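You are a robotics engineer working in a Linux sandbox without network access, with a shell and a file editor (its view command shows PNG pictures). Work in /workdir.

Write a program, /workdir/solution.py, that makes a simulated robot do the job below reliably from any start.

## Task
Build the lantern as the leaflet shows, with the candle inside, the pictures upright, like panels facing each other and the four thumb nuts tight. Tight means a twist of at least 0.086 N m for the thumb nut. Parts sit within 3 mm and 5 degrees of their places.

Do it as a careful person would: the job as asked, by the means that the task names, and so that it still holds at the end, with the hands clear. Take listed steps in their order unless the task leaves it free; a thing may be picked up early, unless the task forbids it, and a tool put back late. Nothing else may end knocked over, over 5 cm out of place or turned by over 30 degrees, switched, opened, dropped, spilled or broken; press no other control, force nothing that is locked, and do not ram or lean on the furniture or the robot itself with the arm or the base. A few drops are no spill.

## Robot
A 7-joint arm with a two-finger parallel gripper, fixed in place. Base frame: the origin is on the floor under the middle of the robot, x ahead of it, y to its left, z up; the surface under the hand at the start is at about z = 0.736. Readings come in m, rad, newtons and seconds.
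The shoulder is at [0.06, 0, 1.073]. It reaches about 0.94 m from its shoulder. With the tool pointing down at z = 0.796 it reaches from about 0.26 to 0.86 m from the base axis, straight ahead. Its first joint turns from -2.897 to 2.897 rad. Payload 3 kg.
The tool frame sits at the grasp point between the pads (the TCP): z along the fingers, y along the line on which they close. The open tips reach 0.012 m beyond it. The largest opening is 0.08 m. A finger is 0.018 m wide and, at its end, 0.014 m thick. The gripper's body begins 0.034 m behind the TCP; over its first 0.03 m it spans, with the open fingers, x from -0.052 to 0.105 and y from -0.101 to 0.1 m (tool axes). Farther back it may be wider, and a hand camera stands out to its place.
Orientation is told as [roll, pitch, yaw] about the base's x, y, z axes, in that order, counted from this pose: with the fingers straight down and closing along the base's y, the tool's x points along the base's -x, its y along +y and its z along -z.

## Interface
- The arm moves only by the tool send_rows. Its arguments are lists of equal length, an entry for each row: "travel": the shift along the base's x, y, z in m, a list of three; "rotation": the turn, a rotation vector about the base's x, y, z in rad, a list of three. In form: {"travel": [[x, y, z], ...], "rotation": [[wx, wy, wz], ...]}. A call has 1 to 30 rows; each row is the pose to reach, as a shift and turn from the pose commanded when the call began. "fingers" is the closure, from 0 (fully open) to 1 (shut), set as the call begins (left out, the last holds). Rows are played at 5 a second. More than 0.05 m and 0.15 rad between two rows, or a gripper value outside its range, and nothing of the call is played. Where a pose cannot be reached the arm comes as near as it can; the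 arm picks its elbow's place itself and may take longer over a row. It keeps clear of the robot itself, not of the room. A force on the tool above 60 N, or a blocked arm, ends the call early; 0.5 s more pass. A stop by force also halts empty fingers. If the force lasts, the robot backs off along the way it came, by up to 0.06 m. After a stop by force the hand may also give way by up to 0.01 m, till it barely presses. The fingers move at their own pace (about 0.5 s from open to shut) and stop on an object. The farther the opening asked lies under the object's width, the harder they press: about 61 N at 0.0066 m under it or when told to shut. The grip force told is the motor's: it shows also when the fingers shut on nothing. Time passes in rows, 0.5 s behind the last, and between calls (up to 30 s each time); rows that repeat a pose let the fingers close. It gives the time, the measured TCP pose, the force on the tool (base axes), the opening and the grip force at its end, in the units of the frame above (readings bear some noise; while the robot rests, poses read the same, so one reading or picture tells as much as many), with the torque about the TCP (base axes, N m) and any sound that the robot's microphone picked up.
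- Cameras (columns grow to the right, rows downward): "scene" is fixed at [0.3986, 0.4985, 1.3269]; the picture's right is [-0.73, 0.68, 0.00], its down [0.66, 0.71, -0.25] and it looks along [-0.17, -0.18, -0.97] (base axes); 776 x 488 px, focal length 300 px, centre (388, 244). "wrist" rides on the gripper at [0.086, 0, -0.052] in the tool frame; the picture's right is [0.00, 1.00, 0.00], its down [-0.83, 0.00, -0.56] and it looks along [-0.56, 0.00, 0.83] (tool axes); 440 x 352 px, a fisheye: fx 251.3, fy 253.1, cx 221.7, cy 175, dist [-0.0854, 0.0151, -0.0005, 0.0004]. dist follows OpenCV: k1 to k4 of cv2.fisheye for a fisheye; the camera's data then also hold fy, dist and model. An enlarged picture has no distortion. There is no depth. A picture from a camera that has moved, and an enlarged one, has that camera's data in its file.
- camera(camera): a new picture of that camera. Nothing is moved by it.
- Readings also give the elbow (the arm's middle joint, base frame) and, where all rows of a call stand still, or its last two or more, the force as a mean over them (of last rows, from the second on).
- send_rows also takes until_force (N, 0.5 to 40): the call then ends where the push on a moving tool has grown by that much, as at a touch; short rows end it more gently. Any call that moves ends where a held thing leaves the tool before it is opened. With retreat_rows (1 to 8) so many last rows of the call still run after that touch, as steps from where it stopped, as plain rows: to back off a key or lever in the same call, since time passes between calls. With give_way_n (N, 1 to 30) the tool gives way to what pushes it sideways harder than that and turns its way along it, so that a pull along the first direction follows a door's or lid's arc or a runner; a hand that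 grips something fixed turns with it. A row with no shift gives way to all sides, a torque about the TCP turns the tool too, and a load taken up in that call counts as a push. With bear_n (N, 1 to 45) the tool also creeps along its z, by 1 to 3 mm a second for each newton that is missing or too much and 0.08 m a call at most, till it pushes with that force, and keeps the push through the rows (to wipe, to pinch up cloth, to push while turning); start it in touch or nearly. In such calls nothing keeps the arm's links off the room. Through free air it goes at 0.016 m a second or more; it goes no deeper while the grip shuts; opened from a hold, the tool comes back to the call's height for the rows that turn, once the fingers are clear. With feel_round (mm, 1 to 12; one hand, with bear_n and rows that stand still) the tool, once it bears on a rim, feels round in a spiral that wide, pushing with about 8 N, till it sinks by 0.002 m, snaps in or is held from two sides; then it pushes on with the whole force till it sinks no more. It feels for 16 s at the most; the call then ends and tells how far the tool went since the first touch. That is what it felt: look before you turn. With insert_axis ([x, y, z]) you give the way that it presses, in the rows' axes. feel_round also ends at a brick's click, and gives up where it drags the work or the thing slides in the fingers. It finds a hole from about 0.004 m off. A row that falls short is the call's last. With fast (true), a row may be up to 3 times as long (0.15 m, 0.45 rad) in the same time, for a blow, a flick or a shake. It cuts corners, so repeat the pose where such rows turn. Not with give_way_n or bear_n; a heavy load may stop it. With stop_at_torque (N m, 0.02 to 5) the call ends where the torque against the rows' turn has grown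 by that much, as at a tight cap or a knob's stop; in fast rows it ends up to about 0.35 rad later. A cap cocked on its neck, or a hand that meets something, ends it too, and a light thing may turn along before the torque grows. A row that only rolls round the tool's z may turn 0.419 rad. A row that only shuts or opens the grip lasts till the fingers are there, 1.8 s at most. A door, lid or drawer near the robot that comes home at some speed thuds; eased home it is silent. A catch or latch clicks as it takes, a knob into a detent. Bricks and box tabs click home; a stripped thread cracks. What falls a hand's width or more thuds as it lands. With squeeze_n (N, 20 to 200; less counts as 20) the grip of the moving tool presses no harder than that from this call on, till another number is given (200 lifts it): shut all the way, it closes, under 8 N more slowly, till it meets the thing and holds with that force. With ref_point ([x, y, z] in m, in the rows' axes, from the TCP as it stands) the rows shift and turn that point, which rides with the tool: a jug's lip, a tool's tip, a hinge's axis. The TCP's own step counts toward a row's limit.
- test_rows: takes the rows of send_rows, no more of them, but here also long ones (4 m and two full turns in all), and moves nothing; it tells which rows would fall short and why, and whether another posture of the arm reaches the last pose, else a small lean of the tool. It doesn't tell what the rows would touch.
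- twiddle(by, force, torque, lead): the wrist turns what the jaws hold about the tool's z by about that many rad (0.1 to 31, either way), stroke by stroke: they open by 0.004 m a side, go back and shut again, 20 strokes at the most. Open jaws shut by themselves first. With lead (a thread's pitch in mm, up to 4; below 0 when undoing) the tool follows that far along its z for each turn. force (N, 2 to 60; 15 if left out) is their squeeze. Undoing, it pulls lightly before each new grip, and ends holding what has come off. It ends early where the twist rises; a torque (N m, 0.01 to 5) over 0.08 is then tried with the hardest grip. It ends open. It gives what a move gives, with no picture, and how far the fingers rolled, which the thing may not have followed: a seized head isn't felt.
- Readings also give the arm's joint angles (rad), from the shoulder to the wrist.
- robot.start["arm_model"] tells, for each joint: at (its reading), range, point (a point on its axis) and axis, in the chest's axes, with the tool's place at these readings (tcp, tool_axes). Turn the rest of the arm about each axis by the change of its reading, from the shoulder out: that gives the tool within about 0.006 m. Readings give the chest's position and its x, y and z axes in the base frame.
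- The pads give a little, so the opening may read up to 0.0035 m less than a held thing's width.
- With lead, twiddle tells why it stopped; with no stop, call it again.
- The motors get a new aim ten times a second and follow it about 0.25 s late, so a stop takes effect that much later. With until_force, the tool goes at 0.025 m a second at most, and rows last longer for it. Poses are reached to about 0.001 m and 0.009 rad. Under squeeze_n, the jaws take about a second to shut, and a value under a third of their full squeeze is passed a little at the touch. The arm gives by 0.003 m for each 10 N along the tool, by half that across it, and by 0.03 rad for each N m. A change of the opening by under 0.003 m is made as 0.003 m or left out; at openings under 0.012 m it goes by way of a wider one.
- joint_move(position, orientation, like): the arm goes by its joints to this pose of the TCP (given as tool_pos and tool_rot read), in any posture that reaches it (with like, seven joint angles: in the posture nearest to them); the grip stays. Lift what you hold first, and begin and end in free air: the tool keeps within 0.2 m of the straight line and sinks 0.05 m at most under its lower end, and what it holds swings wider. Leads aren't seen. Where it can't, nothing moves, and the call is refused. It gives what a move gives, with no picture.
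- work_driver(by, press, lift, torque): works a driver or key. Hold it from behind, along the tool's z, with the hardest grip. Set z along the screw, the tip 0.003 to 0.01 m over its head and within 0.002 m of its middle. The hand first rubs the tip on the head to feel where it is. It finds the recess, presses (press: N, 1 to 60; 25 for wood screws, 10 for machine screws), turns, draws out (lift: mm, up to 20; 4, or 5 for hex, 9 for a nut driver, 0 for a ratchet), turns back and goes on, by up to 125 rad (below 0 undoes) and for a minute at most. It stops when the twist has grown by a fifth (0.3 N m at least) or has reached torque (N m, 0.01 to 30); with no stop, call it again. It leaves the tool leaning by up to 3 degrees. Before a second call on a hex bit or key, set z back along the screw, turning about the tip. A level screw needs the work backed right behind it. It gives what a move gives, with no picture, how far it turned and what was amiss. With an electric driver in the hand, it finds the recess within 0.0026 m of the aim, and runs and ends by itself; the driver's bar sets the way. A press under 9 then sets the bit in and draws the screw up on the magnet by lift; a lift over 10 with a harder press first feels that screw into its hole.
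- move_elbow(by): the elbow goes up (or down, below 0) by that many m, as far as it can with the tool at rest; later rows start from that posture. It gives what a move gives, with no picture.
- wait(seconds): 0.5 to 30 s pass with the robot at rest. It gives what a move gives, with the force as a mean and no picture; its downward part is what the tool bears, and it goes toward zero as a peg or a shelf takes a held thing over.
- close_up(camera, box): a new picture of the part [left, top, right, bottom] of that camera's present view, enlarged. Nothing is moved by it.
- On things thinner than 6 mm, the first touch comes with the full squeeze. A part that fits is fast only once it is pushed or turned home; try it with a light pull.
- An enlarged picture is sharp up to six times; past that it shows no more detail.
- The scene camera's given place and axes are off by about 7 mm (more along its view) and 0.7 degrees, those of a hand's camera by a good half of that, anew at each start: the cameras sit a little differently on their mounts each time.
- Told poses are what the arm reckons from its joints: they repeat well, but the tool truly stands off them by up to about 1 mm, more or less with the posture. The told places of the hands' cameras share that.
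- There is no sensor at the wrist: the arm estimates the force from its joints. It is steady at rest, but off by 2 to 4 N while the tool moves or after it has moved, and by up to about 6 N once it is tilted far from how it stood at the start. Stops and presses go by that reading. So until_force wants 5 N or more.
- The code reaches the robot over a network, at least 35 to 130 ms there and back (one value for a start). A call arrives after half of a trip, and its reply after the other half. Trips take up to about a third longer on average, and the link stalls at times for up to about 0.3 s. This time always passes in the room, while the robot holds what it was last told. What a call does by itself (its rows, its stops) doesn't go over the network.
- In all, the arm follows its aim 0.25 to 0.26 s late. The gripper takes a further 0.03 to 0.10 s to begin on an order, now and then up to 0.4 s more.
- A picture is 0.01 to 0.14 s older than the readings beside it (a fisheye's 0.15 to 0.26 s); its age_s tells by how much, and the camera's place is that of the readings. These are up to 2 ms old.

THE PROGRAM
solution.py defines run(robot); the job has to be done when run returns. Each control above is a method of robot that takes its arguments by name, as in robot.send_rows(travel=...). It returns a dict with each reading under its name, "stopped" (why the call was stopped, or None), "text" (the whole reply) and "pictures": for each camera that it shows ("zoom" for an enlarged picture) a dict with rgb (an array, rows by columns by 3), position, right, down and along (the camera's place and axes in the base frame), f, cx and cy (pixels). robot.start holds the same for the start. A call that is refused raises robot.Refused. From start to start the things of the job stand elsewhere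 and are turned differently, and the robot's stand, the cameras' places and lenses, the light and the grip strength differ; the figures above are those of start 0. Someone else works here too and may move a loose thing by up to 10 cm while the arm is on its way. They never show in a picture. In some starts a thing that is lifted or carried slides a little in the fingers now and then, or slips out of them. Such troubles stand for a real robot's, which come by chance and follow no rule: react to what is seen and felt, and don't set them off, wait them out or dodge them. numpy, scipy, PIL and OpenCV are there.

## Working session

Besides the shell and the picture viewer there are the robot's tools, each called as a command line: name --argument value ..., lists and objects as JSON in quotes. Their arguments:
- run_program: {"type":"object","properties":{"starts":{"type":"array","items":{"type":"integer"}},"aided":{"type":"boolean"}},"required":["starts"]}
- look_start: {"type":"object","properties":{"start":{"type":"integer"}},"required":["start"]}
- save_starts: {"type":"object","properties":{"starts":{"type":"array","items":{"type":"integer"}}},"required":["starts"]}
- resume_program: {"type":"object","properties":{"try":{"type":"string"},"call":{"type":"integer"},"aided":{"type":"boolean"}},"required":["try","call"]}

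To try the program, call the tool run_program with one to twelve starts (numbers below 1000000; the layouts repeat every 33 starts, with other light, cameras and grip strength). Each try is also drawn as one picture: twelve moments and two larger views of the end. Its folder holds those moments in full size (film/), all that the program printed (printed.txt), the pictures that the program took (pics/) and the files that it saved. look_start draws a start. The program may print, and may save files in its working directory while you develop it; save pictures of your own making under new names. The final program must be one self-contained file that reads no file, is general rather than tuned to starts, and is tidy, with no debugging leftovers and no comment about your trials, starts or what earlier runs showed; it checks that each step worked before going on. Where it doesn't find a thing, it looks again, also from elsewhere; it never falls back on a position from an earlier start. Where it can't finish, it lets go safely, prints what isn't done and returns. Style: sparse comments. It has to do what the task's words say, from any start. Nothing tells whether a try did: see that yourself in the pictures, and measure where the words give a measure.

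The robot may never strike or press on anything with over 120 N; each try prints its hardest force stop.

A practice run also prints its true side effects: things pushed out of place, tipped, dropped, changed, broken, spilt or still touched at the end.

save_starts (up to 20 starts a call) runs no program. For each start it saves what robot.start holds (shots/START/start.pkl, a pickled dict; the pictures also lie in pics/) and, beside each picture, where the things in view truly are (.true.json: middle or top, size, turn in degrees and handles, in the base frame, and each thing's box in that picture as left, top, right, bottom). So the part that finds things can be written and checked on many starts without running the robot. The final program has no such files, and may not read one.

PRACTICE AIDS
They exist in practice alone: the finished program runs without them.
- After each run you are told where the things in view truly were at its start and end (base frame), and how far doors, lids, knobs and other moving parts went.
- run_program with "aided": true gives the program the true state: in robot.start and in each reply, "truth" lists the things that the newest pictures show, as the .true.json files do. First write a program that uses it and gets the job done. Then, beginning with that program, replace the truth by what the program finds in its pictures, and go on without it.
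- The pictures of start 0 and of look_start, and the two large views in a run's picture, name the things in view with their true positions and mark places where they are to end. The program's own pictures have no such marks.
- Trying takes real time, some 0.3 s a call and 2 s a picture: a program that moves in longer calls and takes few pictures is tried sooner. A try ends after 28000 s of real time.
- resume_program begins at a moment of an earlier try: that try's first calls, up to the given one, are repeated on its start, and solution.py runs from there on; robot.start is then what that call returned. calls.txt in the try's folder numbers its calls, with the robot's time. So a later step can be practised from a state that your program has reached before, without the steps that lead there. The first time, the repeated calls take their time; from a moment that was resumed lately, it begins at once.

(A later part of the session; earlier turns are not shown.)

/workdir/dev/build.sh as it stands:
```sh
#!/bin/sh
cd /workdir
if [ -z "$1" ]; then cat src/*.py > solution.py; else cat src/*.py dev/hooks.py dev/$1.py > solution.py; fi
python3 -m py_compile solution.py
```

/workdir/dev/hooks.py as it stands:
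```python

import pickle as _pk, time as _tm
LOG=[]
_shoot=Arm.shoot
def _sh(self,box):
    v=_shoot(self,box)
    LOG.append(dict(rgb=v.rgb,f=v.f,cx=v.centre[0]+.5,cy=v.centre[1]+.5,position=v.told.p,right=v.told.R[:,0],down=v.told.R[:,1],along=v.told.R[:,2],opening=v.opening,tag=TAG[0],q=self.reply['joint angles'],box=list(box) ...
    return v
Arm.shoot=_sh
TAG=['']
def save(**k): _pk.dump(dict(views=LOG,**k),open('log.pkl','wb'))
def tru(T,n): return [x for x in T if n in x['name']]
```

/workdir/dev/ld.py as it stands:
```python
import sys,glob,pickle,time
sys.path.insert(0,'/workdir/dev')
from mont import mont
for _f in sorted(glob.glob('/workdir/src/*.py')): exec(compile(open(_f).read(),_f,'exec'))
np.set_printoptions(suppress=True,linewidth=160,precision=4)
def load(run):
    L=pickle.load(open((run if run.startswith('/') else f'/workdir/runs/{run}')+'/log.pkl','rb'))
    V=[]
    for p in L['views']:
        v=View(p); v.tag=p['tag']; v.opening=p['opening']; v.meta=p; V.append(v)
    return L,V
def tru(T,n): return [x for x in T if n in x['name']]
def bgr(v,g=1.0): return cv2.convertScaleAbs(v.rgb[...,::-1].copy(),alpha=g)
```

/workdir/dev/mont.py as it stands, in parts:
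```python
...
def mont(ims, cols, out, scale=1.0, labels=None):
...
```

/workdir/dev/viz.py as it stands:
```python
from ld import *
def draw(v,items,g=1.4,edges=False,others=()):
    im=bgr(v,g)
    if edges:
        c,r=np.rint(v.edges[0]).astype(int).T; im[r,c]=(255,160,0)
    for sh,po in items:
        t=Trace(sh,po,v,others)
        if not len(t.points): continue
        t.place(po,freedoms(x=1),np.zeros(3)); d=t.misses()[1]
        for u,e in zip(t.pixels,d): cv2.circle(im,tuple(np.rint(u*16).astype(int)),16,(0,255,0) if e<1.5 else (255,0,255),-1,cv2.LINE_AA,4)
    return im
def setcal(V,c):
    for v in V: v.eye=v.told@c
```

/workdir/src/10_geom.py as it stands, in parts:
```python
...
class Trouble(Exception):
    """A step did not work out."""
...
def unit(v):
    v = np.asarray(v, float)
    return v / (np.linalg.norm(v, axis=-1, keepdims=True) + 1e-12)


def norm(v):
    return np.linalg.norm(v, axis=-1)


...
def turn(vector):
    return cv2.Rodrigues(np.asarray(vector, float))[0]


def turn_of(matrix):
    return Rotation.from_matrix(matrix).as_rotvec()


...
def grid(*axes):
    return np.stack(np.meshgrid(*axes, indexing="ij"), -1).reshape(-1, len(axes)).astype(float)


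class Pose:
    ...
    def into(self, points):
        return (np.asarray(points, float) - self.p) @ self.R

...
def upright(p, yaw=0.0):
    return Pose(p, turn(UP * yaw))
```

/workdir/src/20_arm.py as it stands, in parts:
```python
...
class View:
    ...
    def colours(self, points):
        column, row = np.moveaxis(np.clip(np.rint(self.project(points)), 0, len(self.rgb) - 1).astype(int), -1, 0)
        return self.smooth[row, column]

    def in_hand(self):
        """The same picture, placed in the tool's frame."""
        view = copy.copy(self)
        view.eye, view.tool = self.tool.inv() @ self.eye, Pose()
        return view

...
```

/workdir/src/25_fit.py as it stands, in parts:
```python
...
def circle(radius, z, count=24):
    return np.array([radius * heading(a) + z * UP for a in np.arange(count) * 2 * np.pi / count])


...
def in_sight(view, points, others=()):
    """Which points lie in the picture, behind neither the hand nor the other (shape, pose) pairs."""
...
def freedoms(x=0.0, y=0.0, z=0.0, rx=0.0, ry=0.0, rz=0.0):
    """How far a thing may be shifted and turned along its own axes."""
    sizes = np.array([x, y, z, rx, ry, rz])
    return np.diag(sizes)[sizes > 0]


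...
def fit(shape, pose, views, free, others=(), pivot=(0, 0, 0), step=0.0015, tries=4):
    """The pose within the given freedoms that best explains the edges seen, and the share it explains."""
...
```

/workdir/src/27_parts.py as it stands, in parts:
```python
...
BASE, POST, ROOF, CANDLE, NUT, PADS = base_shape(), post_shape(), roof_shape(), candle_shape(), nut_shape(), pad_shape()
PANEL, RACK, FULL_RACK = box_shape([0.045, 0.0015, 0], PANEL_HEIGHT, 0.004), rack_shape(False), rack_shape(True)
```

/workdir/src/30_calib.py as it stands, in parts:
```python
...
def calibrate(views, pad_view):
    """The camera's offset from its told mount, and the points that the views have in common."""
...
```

run_program --starts '[6]' --aided true

```text
start 6: the program ran to its end; ended at 26 s after 13 calls; force stops 0; side effects: none; picture: runs/011_start6/film.png
truly, at the start (base frame, m): lantern base middle [0.435, -0.742, 0.828], turned -14.0 degrees; battery candle middle [0.252, -0.636, 0.78], turned -85.0 degrees; lantern roof middle [0.264, -0.457, 0.769], turned 78.0 degrees; grooved post middle [0.398, -0.455, 0.817], turned -92.0 degrees; red lantern panel middle [0.392, -0.558, 0.815], turned -92.0 degrees; grooved post middle [0.443, -0.457, 0.817], turned -92.0 degrees; cream lantern panel middle [0.437, -0.56, 0.815], turned -92.0 degrees; grooved post middle [0.488, -0.459, 0.817], turned -92.0 degrees; red lantern panel middle [0.482, -0.562, 0.815], turned -92.0 degrees; grooved post middle [0.533, -0.46, 0.817], turned -92.0 degrees; cream lantern panel middle [0.527, -0.563, 0.815], turned -92.0 degrees; thumb nut middle [0.171, -0.644, 0.756], turned 85.0 degrees; thumb nut middle [0.327, -0.707, 0.756], turned 138.0 degrees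; thumb nut middle [0.268, -0.737, 0.756], turned 88.0 degrees; thumb nut middle [0.152, -0.74, 0.756], turned 174.0 degrees; small pitcher middle [0.352, -0.309, 0.774], turned -100.0 degrees
truly, at the end (base frame, m): lantern base middle [0.36, -0.601, 0.832], turned -17.0 degrees; battery candle middle [0.235, -0.623, 0.78], turned -83.0 degrees; lantern roof middle [0.257, -0.451, 0.769], turned 75.0 degrees; grooved post middle [0.423, -0.39, 0.817], turned -109.0 degrees; red lantern panel middle [0.391, -0.482, 0.815], turned -109.0 degrees; grooved post middle [0.466, -0.405, 0.817], turned -109.0 degrees; cream lantern panel middle [0.432, -0.496, 0.815], turned -109.0 degrees; grooved post middle [0.508, -0.42, 0.817], turned -109.0 degrees; red lantern panel middle [0.472, -0.517, 0.815], turned -109.0 degrees; grooved post middle [0.551, -0.434, 0.817], turned -109.0 degrees; cream lantern panel middle [0.515, -0.531, 0.815], turned -109.0 degrees; thumb nut middle [0.171, -0.644, 0.756], turned 85.0 degrees; thumb nut middle [0.26, -0.641, 0.756], turned 97.0 degrees; thumb nut middle [0.268, -0.737, 0.756], turned 88.0 degrees; thumb nut middle [0.152, -0.74, 0.756], turned 174.0 degrees; parts rack middle [0.465, -0.476, 0.763], turned -109.0 degrees
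above None [ 0.1 -0.3  0.1] [-1.13  0.26 -1.1 ] [-0.2, -0.28, -0.01] 0.08 0.0
at None [ 0.2 -0.1  0.2] [-0.94 -0.15  0.33] [-0.1, -0.12, -0.05] 0.08 0.0
shut None [-0.1  0.4  0.3] [-0.43 -1.51  0.66] [0.59, 0.4, -0.03] 0.0066 58.1
lift4 None [-0.5  0.7 -3.6] [-0.57  0.19 -7.84] [0.7, 0.52, -0.08] 0.0064 57.9
[{'name': 'lantern base', 'centre': [0.435, -0.742, 0.828], 'size': [0.14, 0.14, 0.162], 'yaw': -14.0, 'tilt': 1, 'foot_top_z': [0.747, 0.91]}]
lift20 None [-0.   0.2  0. ] [ -1.46   0.86 -11.91] [0.53, 0.25, 0.22] 0.0062 58.7
[{'name': 'lantern base', 'centre': [0.436, -0.745, 0.851], 'size': [0.14, 0.14, 0.162], 'yaw': -14.0, 'tilt': 3, 'foot_top_z': [0.765, 0.937]}]
lift3 None [-0.2 -0.3  0. ] [ -1.27   0.63 -12.53] [0.69, 0.34, 0.09] 0.0062 58.1
drag None [ 0.4 -0.9  2.3] [-0.86 -2.16 -5.52] [0.75, -0.12, 0.1] 0.006 57.4
down None [ 0.1 -0.8  5.2] [-2.6  -2.18  2.75] [0.77, -0.17, 0.1] 0.006 58.6
up None [ 0.2  0.1 -0.2] [-0.39  0.65 -0.5 ] [-0.28, -0.16, 0.08] 0.04 0.0
[{'name': 'lantern base', 'centre': [0.36, -0.601, 0.832], 'size': [0.14, 0.14, 0.162], 'yaw': -17.0, 'tilt': 4, 'foot_top_z': [0.746, 0.917]}]
```

```bash
cd /workdir; python3 dev/lay.py
```

```text
(no output)
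```

View /workdir/v/a.png

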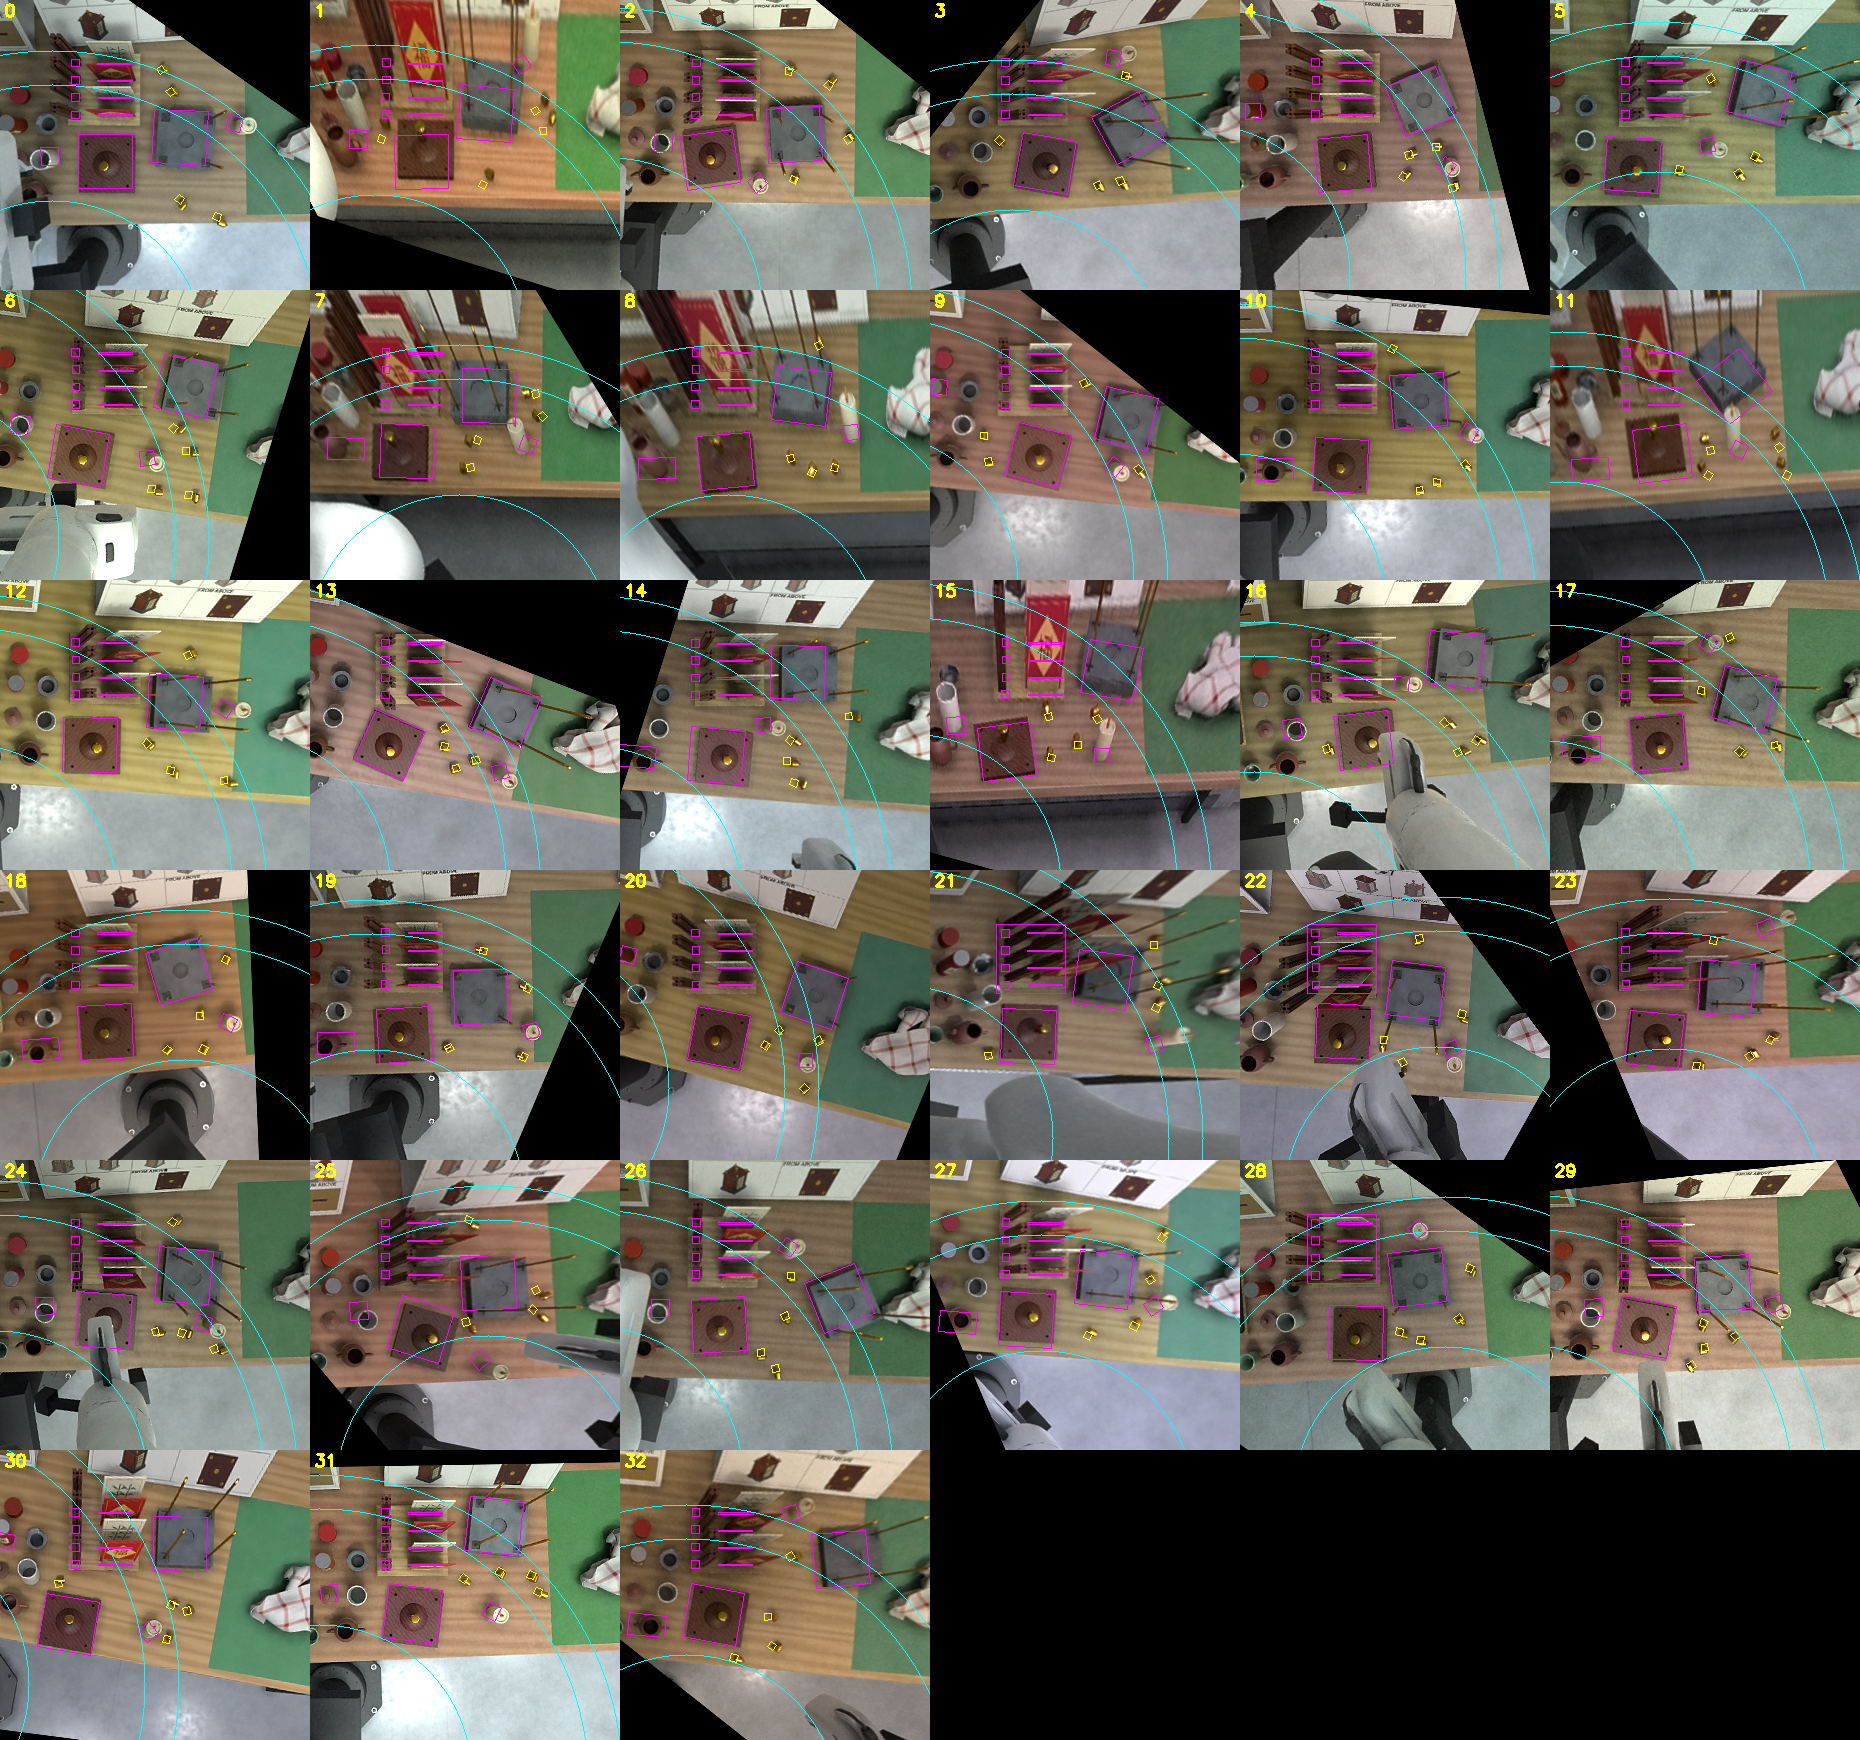

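```bash
cd /workdir && cat > dev/t4.py <<'EOF'
from viz import *
S=[0,1,3,5,9,13,16,20,21,25,26,30]
ims=[]
for s in S:
    L,V=load(f'010_start{s}')
    ims+= [cv2.resize(bgr(v,1.3),None,fx=.6,fy=.6,interpolation=cv2.INTER_AREA) for v in V if v.tag in('wide',)]
mont(ims,6,'/workdir/v/a.png')
EOF
cd dev && python3 t4.py
```

```text
(no output)
```

View /workdir/v/a.png

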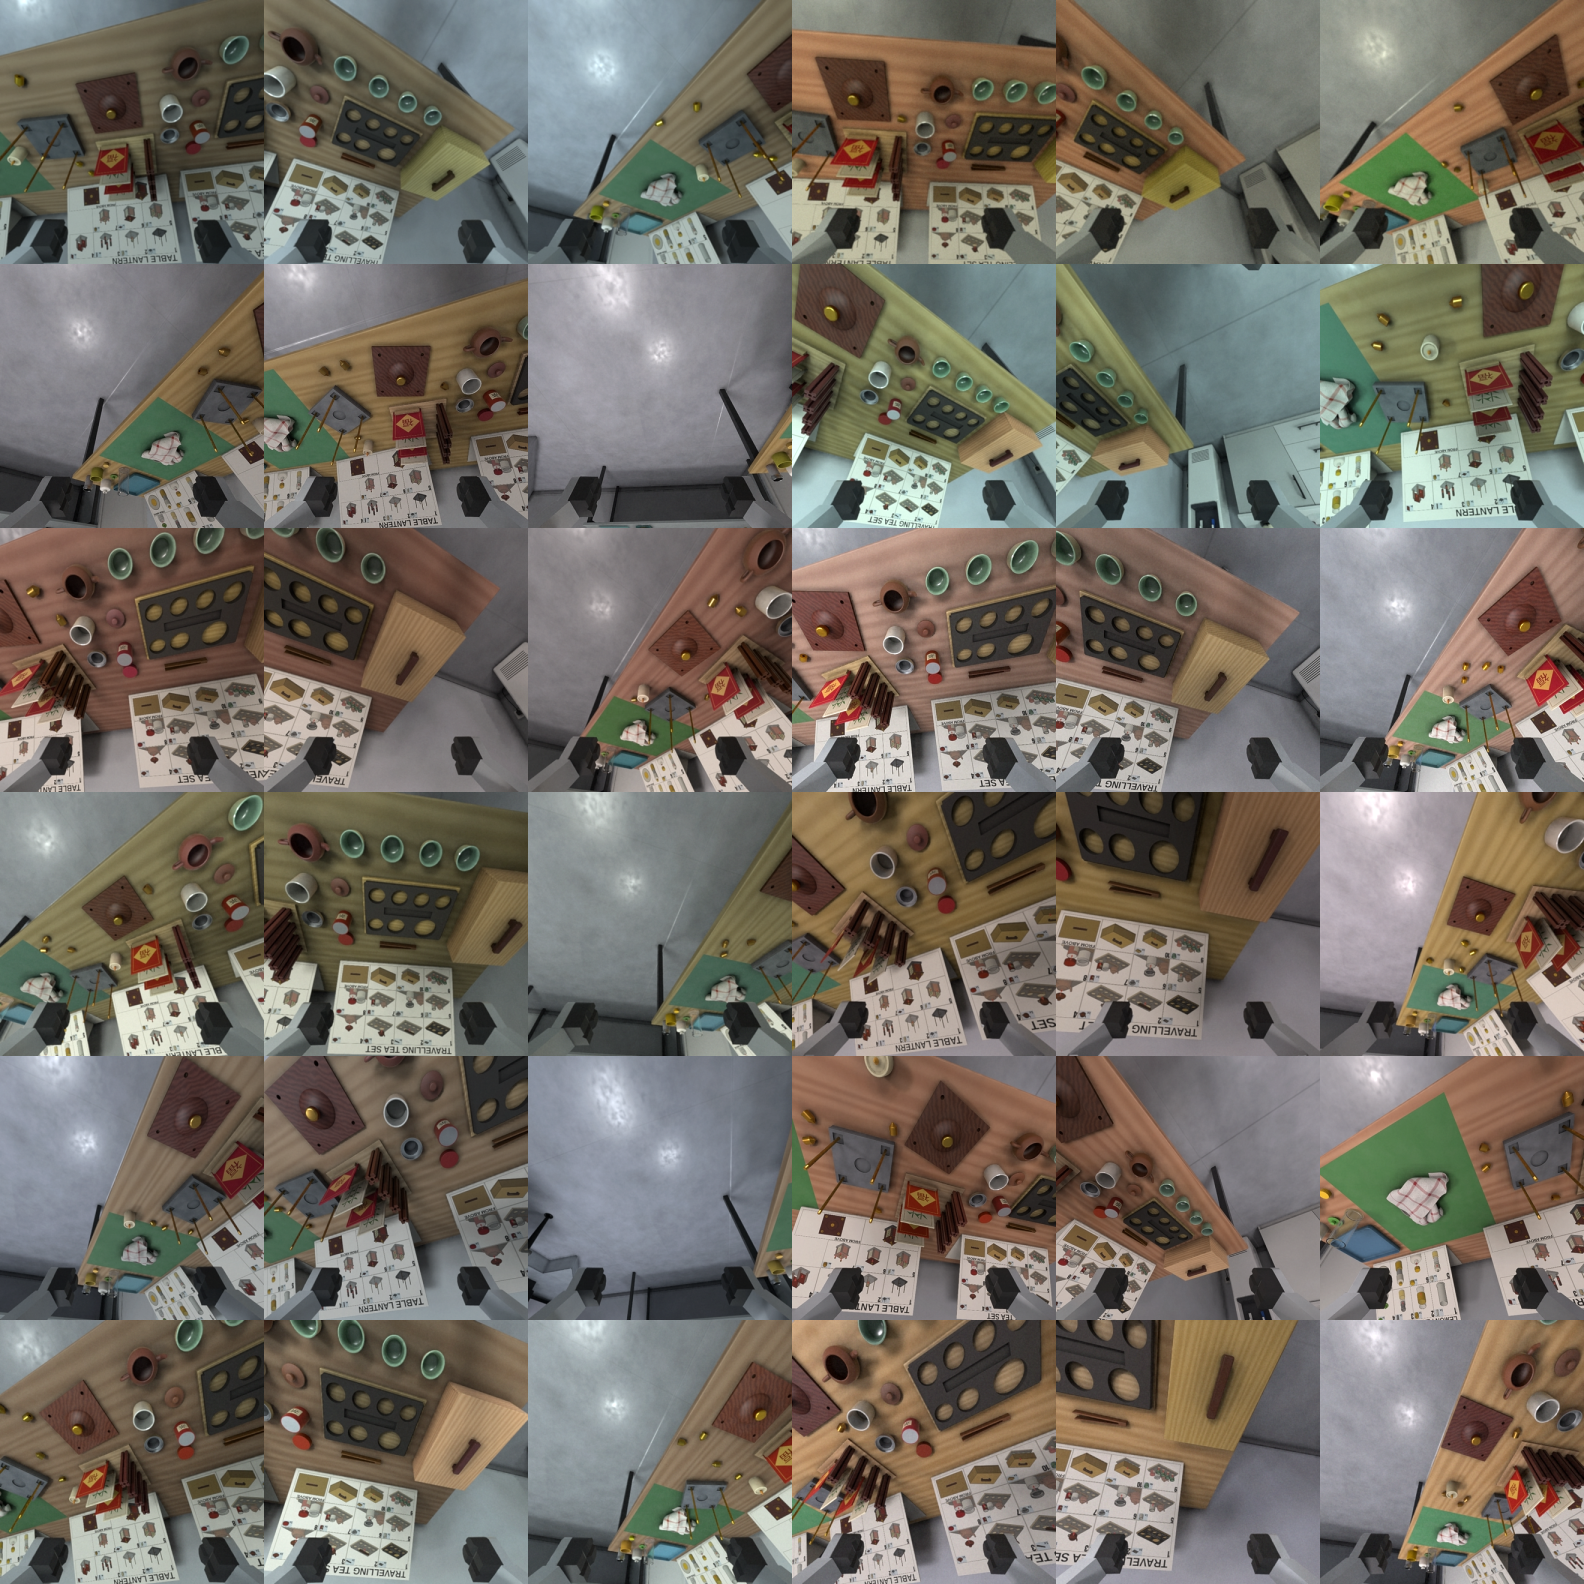

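```bash
cd /workdir && cat > dev/t4.py <<'EOF'
from viz import *
S=[0,1,3,5,9,13,16,20,21,25,26,30]
def P(t): return upright(t['centre'][:2]+[t['foot_top_z'][0]],np.radians(t['yaw']))
ims=[]
for s in S:
    L,V=load(f'010_start{s}'); T=L['truth']
    t0=time.time()
    c1,_=calibrate(V[:5],V[-1]); t1=time.time()
    c,pts=calibrate(V[:-1],V[-1]); t2=time.time()
    pads, share = fit(PADS, Pose(), [V[-1].in_hand()], freedoms(0.009, 0.009, 0.009, rx=0.02), step=0.0006)
    ims.append(draw(V[-1].in_hand(),[(PADS,pads)],2.5))
    pickle.dump((c.p,c.R,pts),open(f'/workdir/runs/010_start{s}/cal.pkl','wb'))
    setcal(V,c); SV=[v for v in V if v.tag=='survey']
    out=[]
    for n,sh in (('base',BASE),('roof',ROOF)):
        p0=P(tru(T,n)[0]); p,q=fit(sh,p0,SV,freedoms(.003,.003,.005,rz=.03)); out+=[(p.p-p0.p)*1e3,round(q,2)]
    print(s,'%.1f %.1f'%(t1-t0,t2-t1),(c1.p*1e3).round(1),(turn_of(c1.R)*1e3).round(1),(c.p*1e3).round(1),(turn_of(c.R)*1e3).round(1),len(pts),round(share,2),*[np.round(o,1) for o in out])
mont(ims,4,'/workdir/v/a.png',.8)
EOF
cd dev && python3 t4.py
```

```text
0 0.3 1.7 [-1.  -3.9  6.2] [ 4.9  5.  -6.9] [-0.4 -4.2  6.6] [ 1.9  4.  -6.6] 1912 0.0 [ 0.3  0.1 -0.3] 0.8 [ 0.5 -0.4  0.2] 0.7
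1 0.3 1.9 [1.4 3.8 7.7] [18.5  0.4  0.8] [2.1 2.8 2.2] [10.6 -0.9  2.9] 1658 0.0 [0.5 0.4 0.4] 0.8 [-0.1  0.1  0.7] 0.7Traceback (most recent call last):
  File "/workdir/dev/t4.py", line 8, in <module>
    c1,_=calibrate(V[:5],V[-1]); t1=time.time()
         ~~~~~~~~~^^^^^^^^^^^^^
  File "/workdir/src/30_calib.py", line 42, in calibrate
    raise Trouble("the hand camera could not be calibrated")
ld.Trouble: the hand camera could not be calibrated
```

View /workdir/v/a.png

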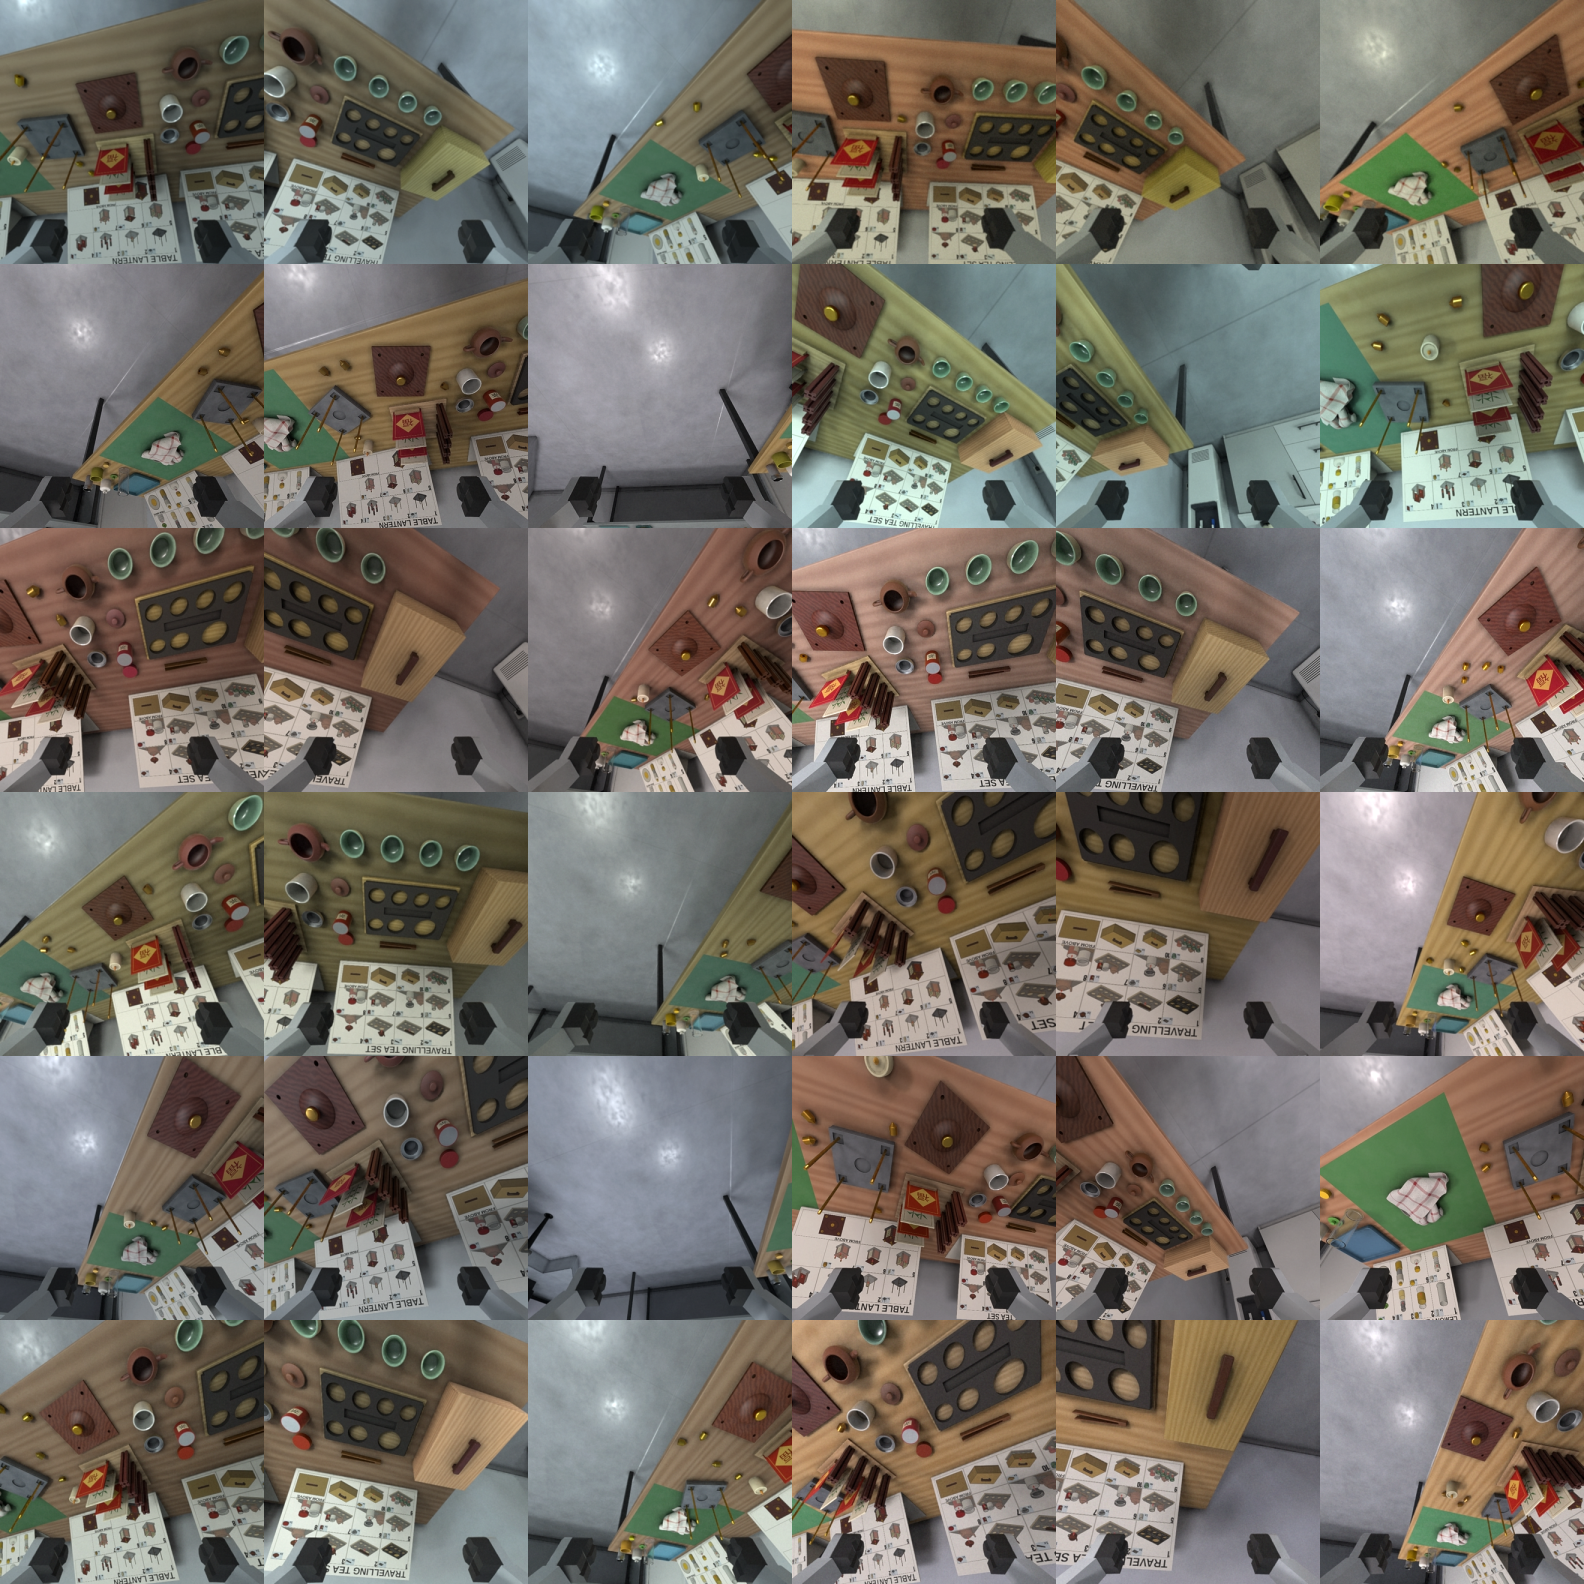

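```bash
cd /workdir && cat > src/30_calib.py <<'EOF'
# ---------------------------------------------------------------- camera calibration

def feature_pairs(views):
    """Matched features of all pairs of views, as view numbers and rays in the camera's axes."""
    sift = cv2.SIFT_create(700, contrastThreshold=0.015, enable_precise_upscale=True)
    found, index, rays = [], [], []
    for view in views:
        keys, codes = sift.detectAndCompute(cv2.cvtColor(view.rgb, cv2.COLOR_RGB2GRAY), None)
        found.append((view.rays(np.reshape([k.pt for k in keys], (-1, 2))) @ view.eye.R, codes))
    for i, j in itertools.combinations(range(len(views)), 2):
        if norm(views[i].eye.p - views[j].eye.p) > 0.05 and min(len(found[i][0]), len(found[j][0])) > 5:
            for best, second in cv2.BFMatcher().knnMatch(found[i][1], found[j][1], k=2):
                if best.distance < 0.75 * second.distance:
                    index.append((i, j))
                    rays.append((found[i][0][best.queryIdx], found[j][0][best.trainIdx]))
    return np.array(index, int).reshape(-1, 2), np.reshape(rays, (-1, 2, 3))


def calibrate(views):
    """The camera's offset from its told mount, and the points that the views have in common."""
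    index, rays = feature_pairs(views)
    places, axes = np.array([v.told.p for v in views])[index], np.array([v.told.R for v in views])[index]

    def meet(x):
        start, way = places + axes @ x[:3], np.einsum("nkij,nkj->nki", axes, rays @ turn(x[3:]).T)
        normal, between = np.cross(way[:, 0], way[:, 1]), start[:, 1] - start[:, 0]
        depth = np.sum(np.cross(between, way[:, 1]) * normal, 1) / (norm(normal) ** 2 + 1e-9)
        return np.sum(between * unit(normal), 1), depth, start[:, 0] + depth[:, None] * way[:, 0]

    x = np.zeros(6)
    for gate in (0.025, 0.008, 0.003, 0.0012):
        miss, depth, points = meet(x)
        good = (np.abs(miss) < gate) & (depth > 0.12) & (depth < 0.8)
        if good.sum() < 60:
            raise Trouble("the hand camera could not be calibrated")
        x = least_squares(lambda y: np.arcsinh(meet(y)[0][good] / gate * 4), x, x_scale=0.001).x
    return Pose(x[:3], turn(x[3:])), meet(x)[2][good]


EOF
cat > dev/t4.py <<'EOF'
from viz import *
S=[0,1,3,5,9,13,16,20,21,25,26,30]
def P(t): return upright(t['centre'][:2]+[t['foot_top_z'][0]],np.radians(t['yaw']))
ims=[]
for s in S:
    L,V=load(f'010_start{s}'); T=L['truth']
    t1=time.time()
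    c,pts=calibrate(V[:-1]); t2=time.time()
    pickle.dump((c.p,c.R,pts),open(f'/workdir/runs/010_start{s}/cal.pkl','wb'))
    setcal(V,c); SV=[v for v in V if v.tag=='survey']
    pv=V[-1].in_hand(); pv.opening=.08
    pads, share = fit(PADS, Pose(), [pv], freedoms(0, 0.003, 0.003, rx=0.02), step=0.0006)
    ims.append(draw(pv,[(PADS,Pose())],2.5))
    out=[]
    for n,sh in (('base',BASE),('roof',ROOF)):
        p0=P(tru(T,n)[0]); p,q=fit(sh,p0,SV,freedoms(.003,.003,.005,rz=.03)); out+=[(p.p-p0.p)*1e3,round(q,2)]
    print(s,'%.1f'%(t2-t1),(c.p*1e3).round(1),(turn_of(c.R)*1e3).round(1),len(pts),round(share,2),(pads.p*1e3).round(2),*[np.round(o,1) for o in out])
mont(ims,4,'/workdir/v/a.png',.6)
EOF
cd dev && python3 t4.py
```

```text
0 1.7 [-0.4 -4.2  6.6] [ 1.9  4.  -6.6] 1912 0.77 [ 0.   -0.01  0.03] [ 0.3  0.1 -0.3] 0.8 [ 0.5 -0.4  0.2] 0.7
1 1.7 [2.1 2.8 2.2] [10.6 -0.9  2.9] 1658 0.73 [ 0.    0.13 -0.7 ] [0.5 0.4 0.4] 0.8 [-0.1  0.1  0.7] 0.7
3 1.3 [-1.3 -2.3  1.8] [-1.  -0.5 -0.1] 1324 0.79 [ 0.   -0.43  0.54] [-0.1 -0.  -0.9] 0.9 [-0.3  0.1 -0.3] 0.8
5 1.8 [ 1.1 -3.8 -0.4] [-0.  -9.   4.7] 1851 0.8 [ 0.   -0.18 -1.22] [-0.3  1.7  1. ] 0.8 [-0.2  1.2  1.3] 0.7
9 1.7 [ 2.  -1.8 -2.6] [-6.1 -3.2  0.9] 1540 0.74 [0.   0.17 0.34] [ 1.3 -0.3 -0.1] 0.8 [ 0.9 -0.7 -0.2] 0.7
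13 1.6 [ 1.9 -0.1  4.1] [-6.8 -4.3  0.3] 1717 0.83 [0.   0.04 0.3 ] [-0.1  0.2 -0.3] 0.8 [ 0.6  0.5 -0.5] 0.8
16 1.7 [-0.7  1.4  5.8] [0.8 0.2 2.5] 1879 0.79 [ 0.   -0.01 -0.58] [ 0.3 -1.2 -0.4] 0.8 [ 0.6 -0.7  0.3] 0.8
20 1.7 [-0.8 -3.  -5.8] [-2.4  1.9 -3.6] 2041 0.83 [ 0.   -0.07  0.57] [-0.4 -1.1  0.2] 0.8 [-0.1 -1.2  0.1] 0.7
21 1.6 [-3.  -2.1 -2.8] [5.7 1.3 6.2] 1588 0.85 [ 0.   -0.26  0.23] [-0.2 -0.3  0.1] 0.8 [-0.7 -0.9  0.4] 0.8
25 1.4 [-1.1 -1.2  2.2] [ 3.9  3.3 -1.9] 1348 0.64 [0.   0.02 0.33] [ 0.8 -0.3  0.1] 0.8 [ 0.8 -0.   0.2] 0.8
26 1.7 [-1.  -0.7  9.8] [ 9.1 -1.1  3.2] 1847 0.78 [ 0.    0.01 -0.32] [0.5 0.5 1.1] 0.8 [0.9 0.6 0.6] 0.8
30 1.9 [ 0.6 -2.8  0.3] [ 0.8 -5.3  0.8] 1565 0.56 [ 0.   -0.08 -0.22] [ 0.9  0.2 -0. ] 0.8 [ 0.6 -0.3 -0.5] 0.8
```

```bash
cd /workdir && cat >> dev/viz.py <<'EOF'
S=[0,1,3,5,9,13,16,20,21,25,26,30]
def P(t): return upright(t['centre'][:2]+[t['foot_top_z'][0]],np.radians(t['yaw']))
def get(s):
    L,V=load(f'010_start{s}'); p,R,pts=pickle.load(open(f'/workdir/runs/010_start{s}/cal.pkl','rb')); setcal(V,Pose(p,R)); T=L['truth']
    red=tru(T,'red')[0]; z=tru(T,'base')[0]['foot_top_z'][0]
    K=upright(red['centre'][:2]+[z],np.radians(red['yaw']))@Pose([-.035,.0687,0])
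    return L,V,T,K,pts
EOF
cat > dev/t5.py <<'EOF'
from viz import *
ims=[]
for s in S:
    L,V,T,K,pts=get(s)
    K2,q=fit(FULL_RACK,K,V[3:-1],freedoms(.004,.004,.003,rz=.04))
    print(s,K.into(K2.p)*1e3,q)
    ims+=[draw(v,[(FULL_RACK,K2)]) for v in V[3:5]]
mont(ims[:16],4,'/workdir/v/a.png',.9)
EOF
cd dev && python3 t5.py
```

```text
0 [-0.971  -0.4555 -0.2878] 0.5369159748324158
1 [0.8403 0.7249 0.687 ] 0.5456336133740642
3 [-1.4639 -0.2307 -0.7878] 0.5860802095153623
5 [-1.8672  1.253   1.6966] 0.5428490022689771
9 [ 0.3323 -0.69   -0.6942] 0.5539552646570767
13 [-0.8765  0.301  -0.3744] 0.5675906942443197
16 [-0.4013 -0.7939 -0.3512] 0.5412154774154205
20 [ 0.2605 -0.7202  0.1717] 0.542118702955141
21 [-1.0802 -0.8173 -0.0352] 0.5455926656748153
25 [-0.7313  0.5118  0.0559] 0.5616195273685232
26 [0.6097 0.4158 0.9819] 0.5519064415873904
30 [-0.4193  1.504   0.1931] 0.5609942272769413
```

View /workdir/v/a.png

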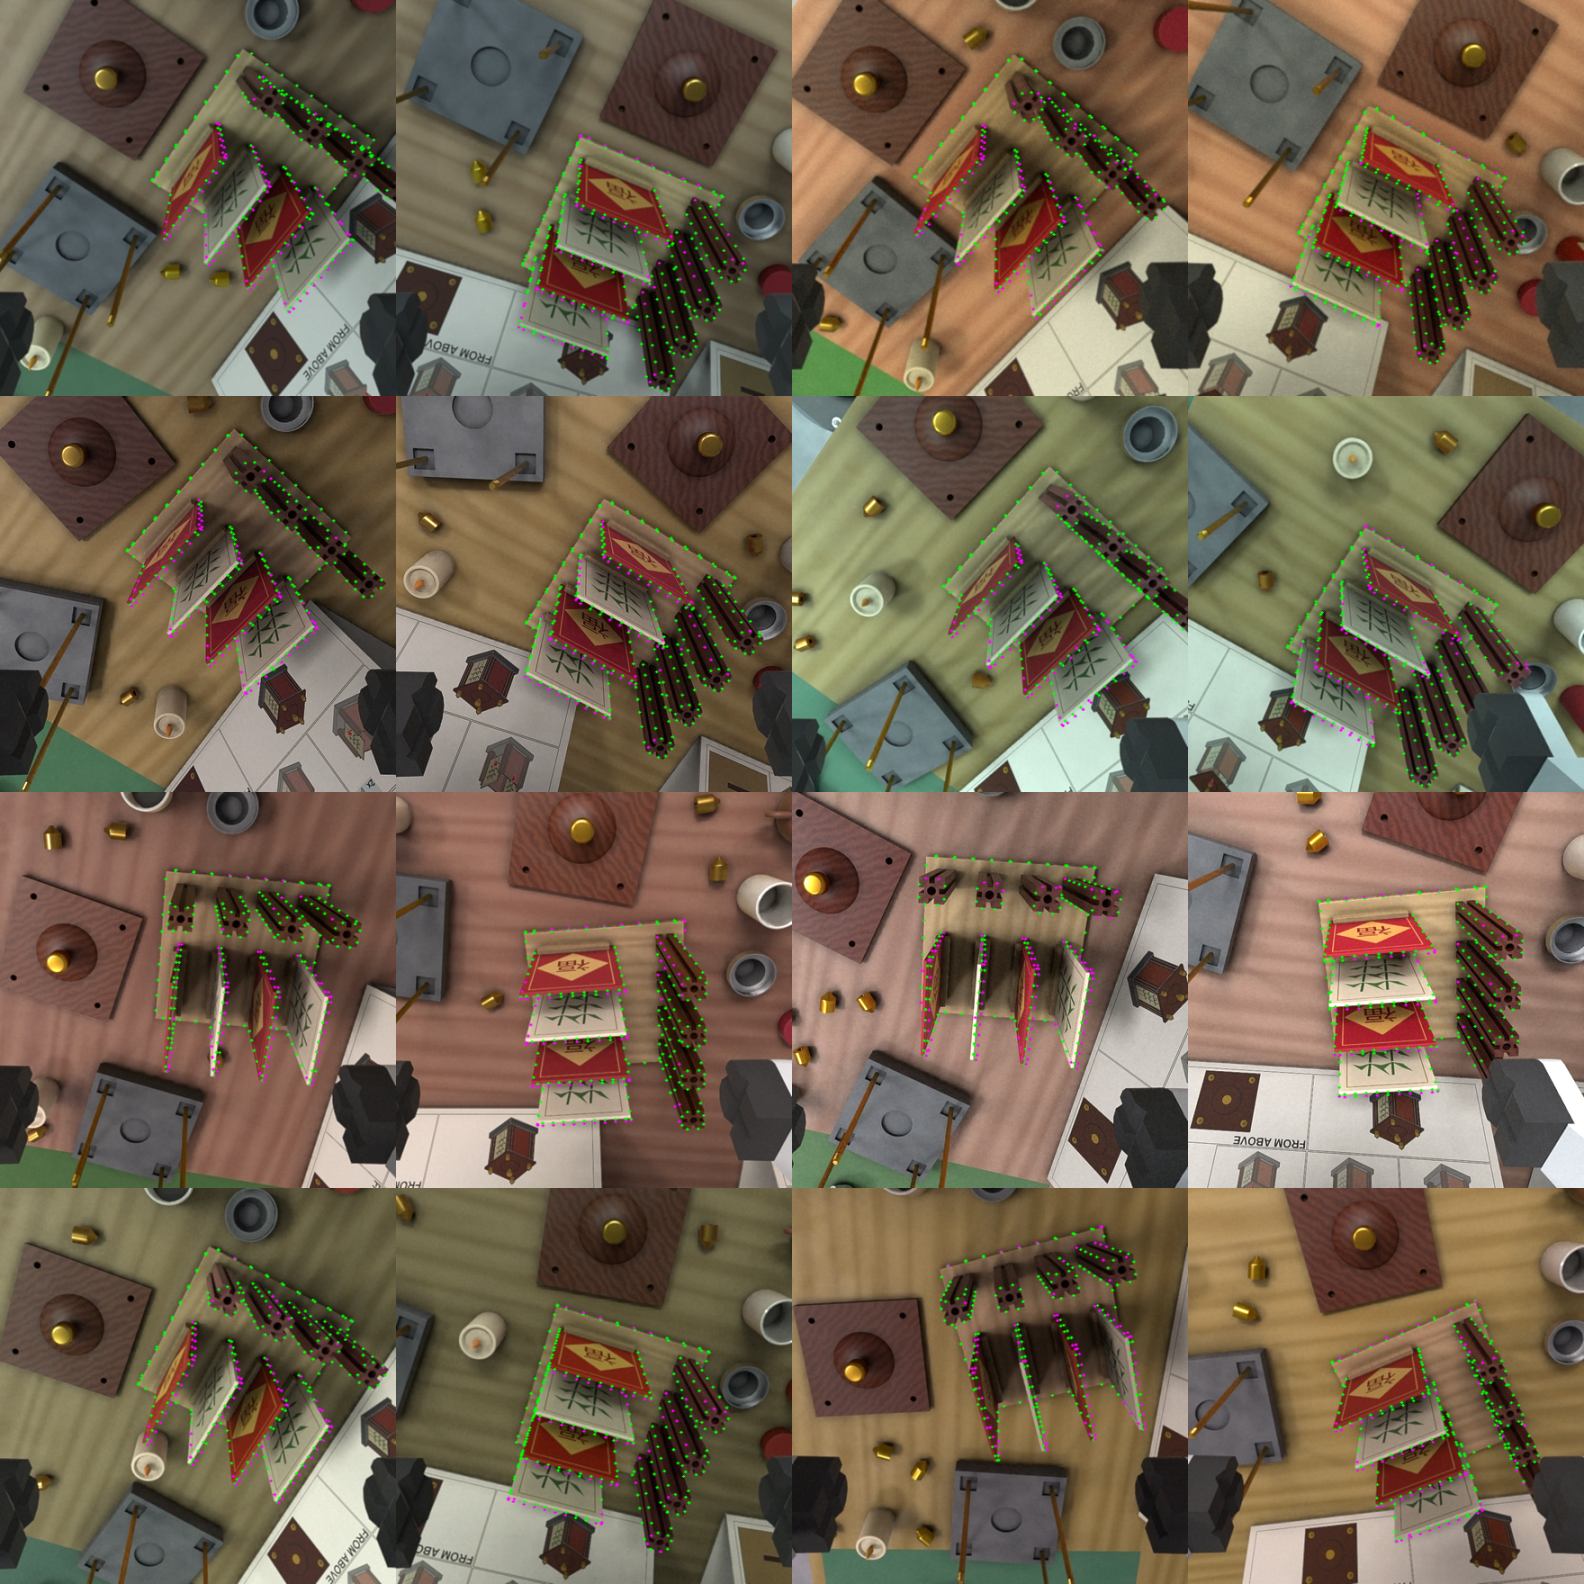

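```bash
cd /workdir && cat > dev/t5.py <<'EOF'
from viz import *
ims=[]
for s in S:
    L,V,T,K,pts=get(s)
    SV=[v for v in V if v.tag in('survey','rack')]
    xs,ys=np.arange(-.36,.56,.002),np.arange(-.42,.24,.002)
    G=K.out(grid(xs,ys,[0.008]))
    t0=time.time()
    st=np.full((len(SV),len(G),3),np.nan,np.float32)
    for i,v in enumerate(SV):
        ok=in_sight(v,G); st[i,ok]=v.colours(G[ok])
    t1=time.time()
    srt=np.sort(st,0); n=np.isfinite(st[...,0]).sum(0)
    m=srt[np.maximum(n-1,0)//2,np.arange(len(G))]
    print(t1-t0,time.time()-t1)
    im=np.nan_to_num(m).reshape(len(xs),len(ys),3).transpose(1,0,2)[::-1,:,::-1]
    im=cv2.convertScaleAbs(im.copy(),alpha=1.4)
    q=K.into(pts)
    for x,y,z in q[q[:,2]>.006]: cv2.circle(im,(int((x+.36)/.002),int((.24-y)/.002)),1,(255,int(z*1000),255),-1)
    ims.append(im)
mont(ims,3,'/workdir/v/a.png',1.1,S)
EOF
cd dev && python3 t5.py
```

```text
0.9566147327423096 0.0633385181427002
0.8501853942871094 0.041869163513183594
0.8520174026489258 0.03934621810913086
0.8549289703369141 0.05707907676696777
0.8410751819610596 0.037665367126464844
0.8054351806640625 0.038272857666015625
0.8070414066314697 0.042992353439331055
0.8378045558929443 0.035943031311035156
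0.8073577880859375 0.037848711013793945
0.8203442096710205 0.03714895248413086
0.8017668724060059 0.03578758239746094
0.7994191646575928 0.0637669563293457
```

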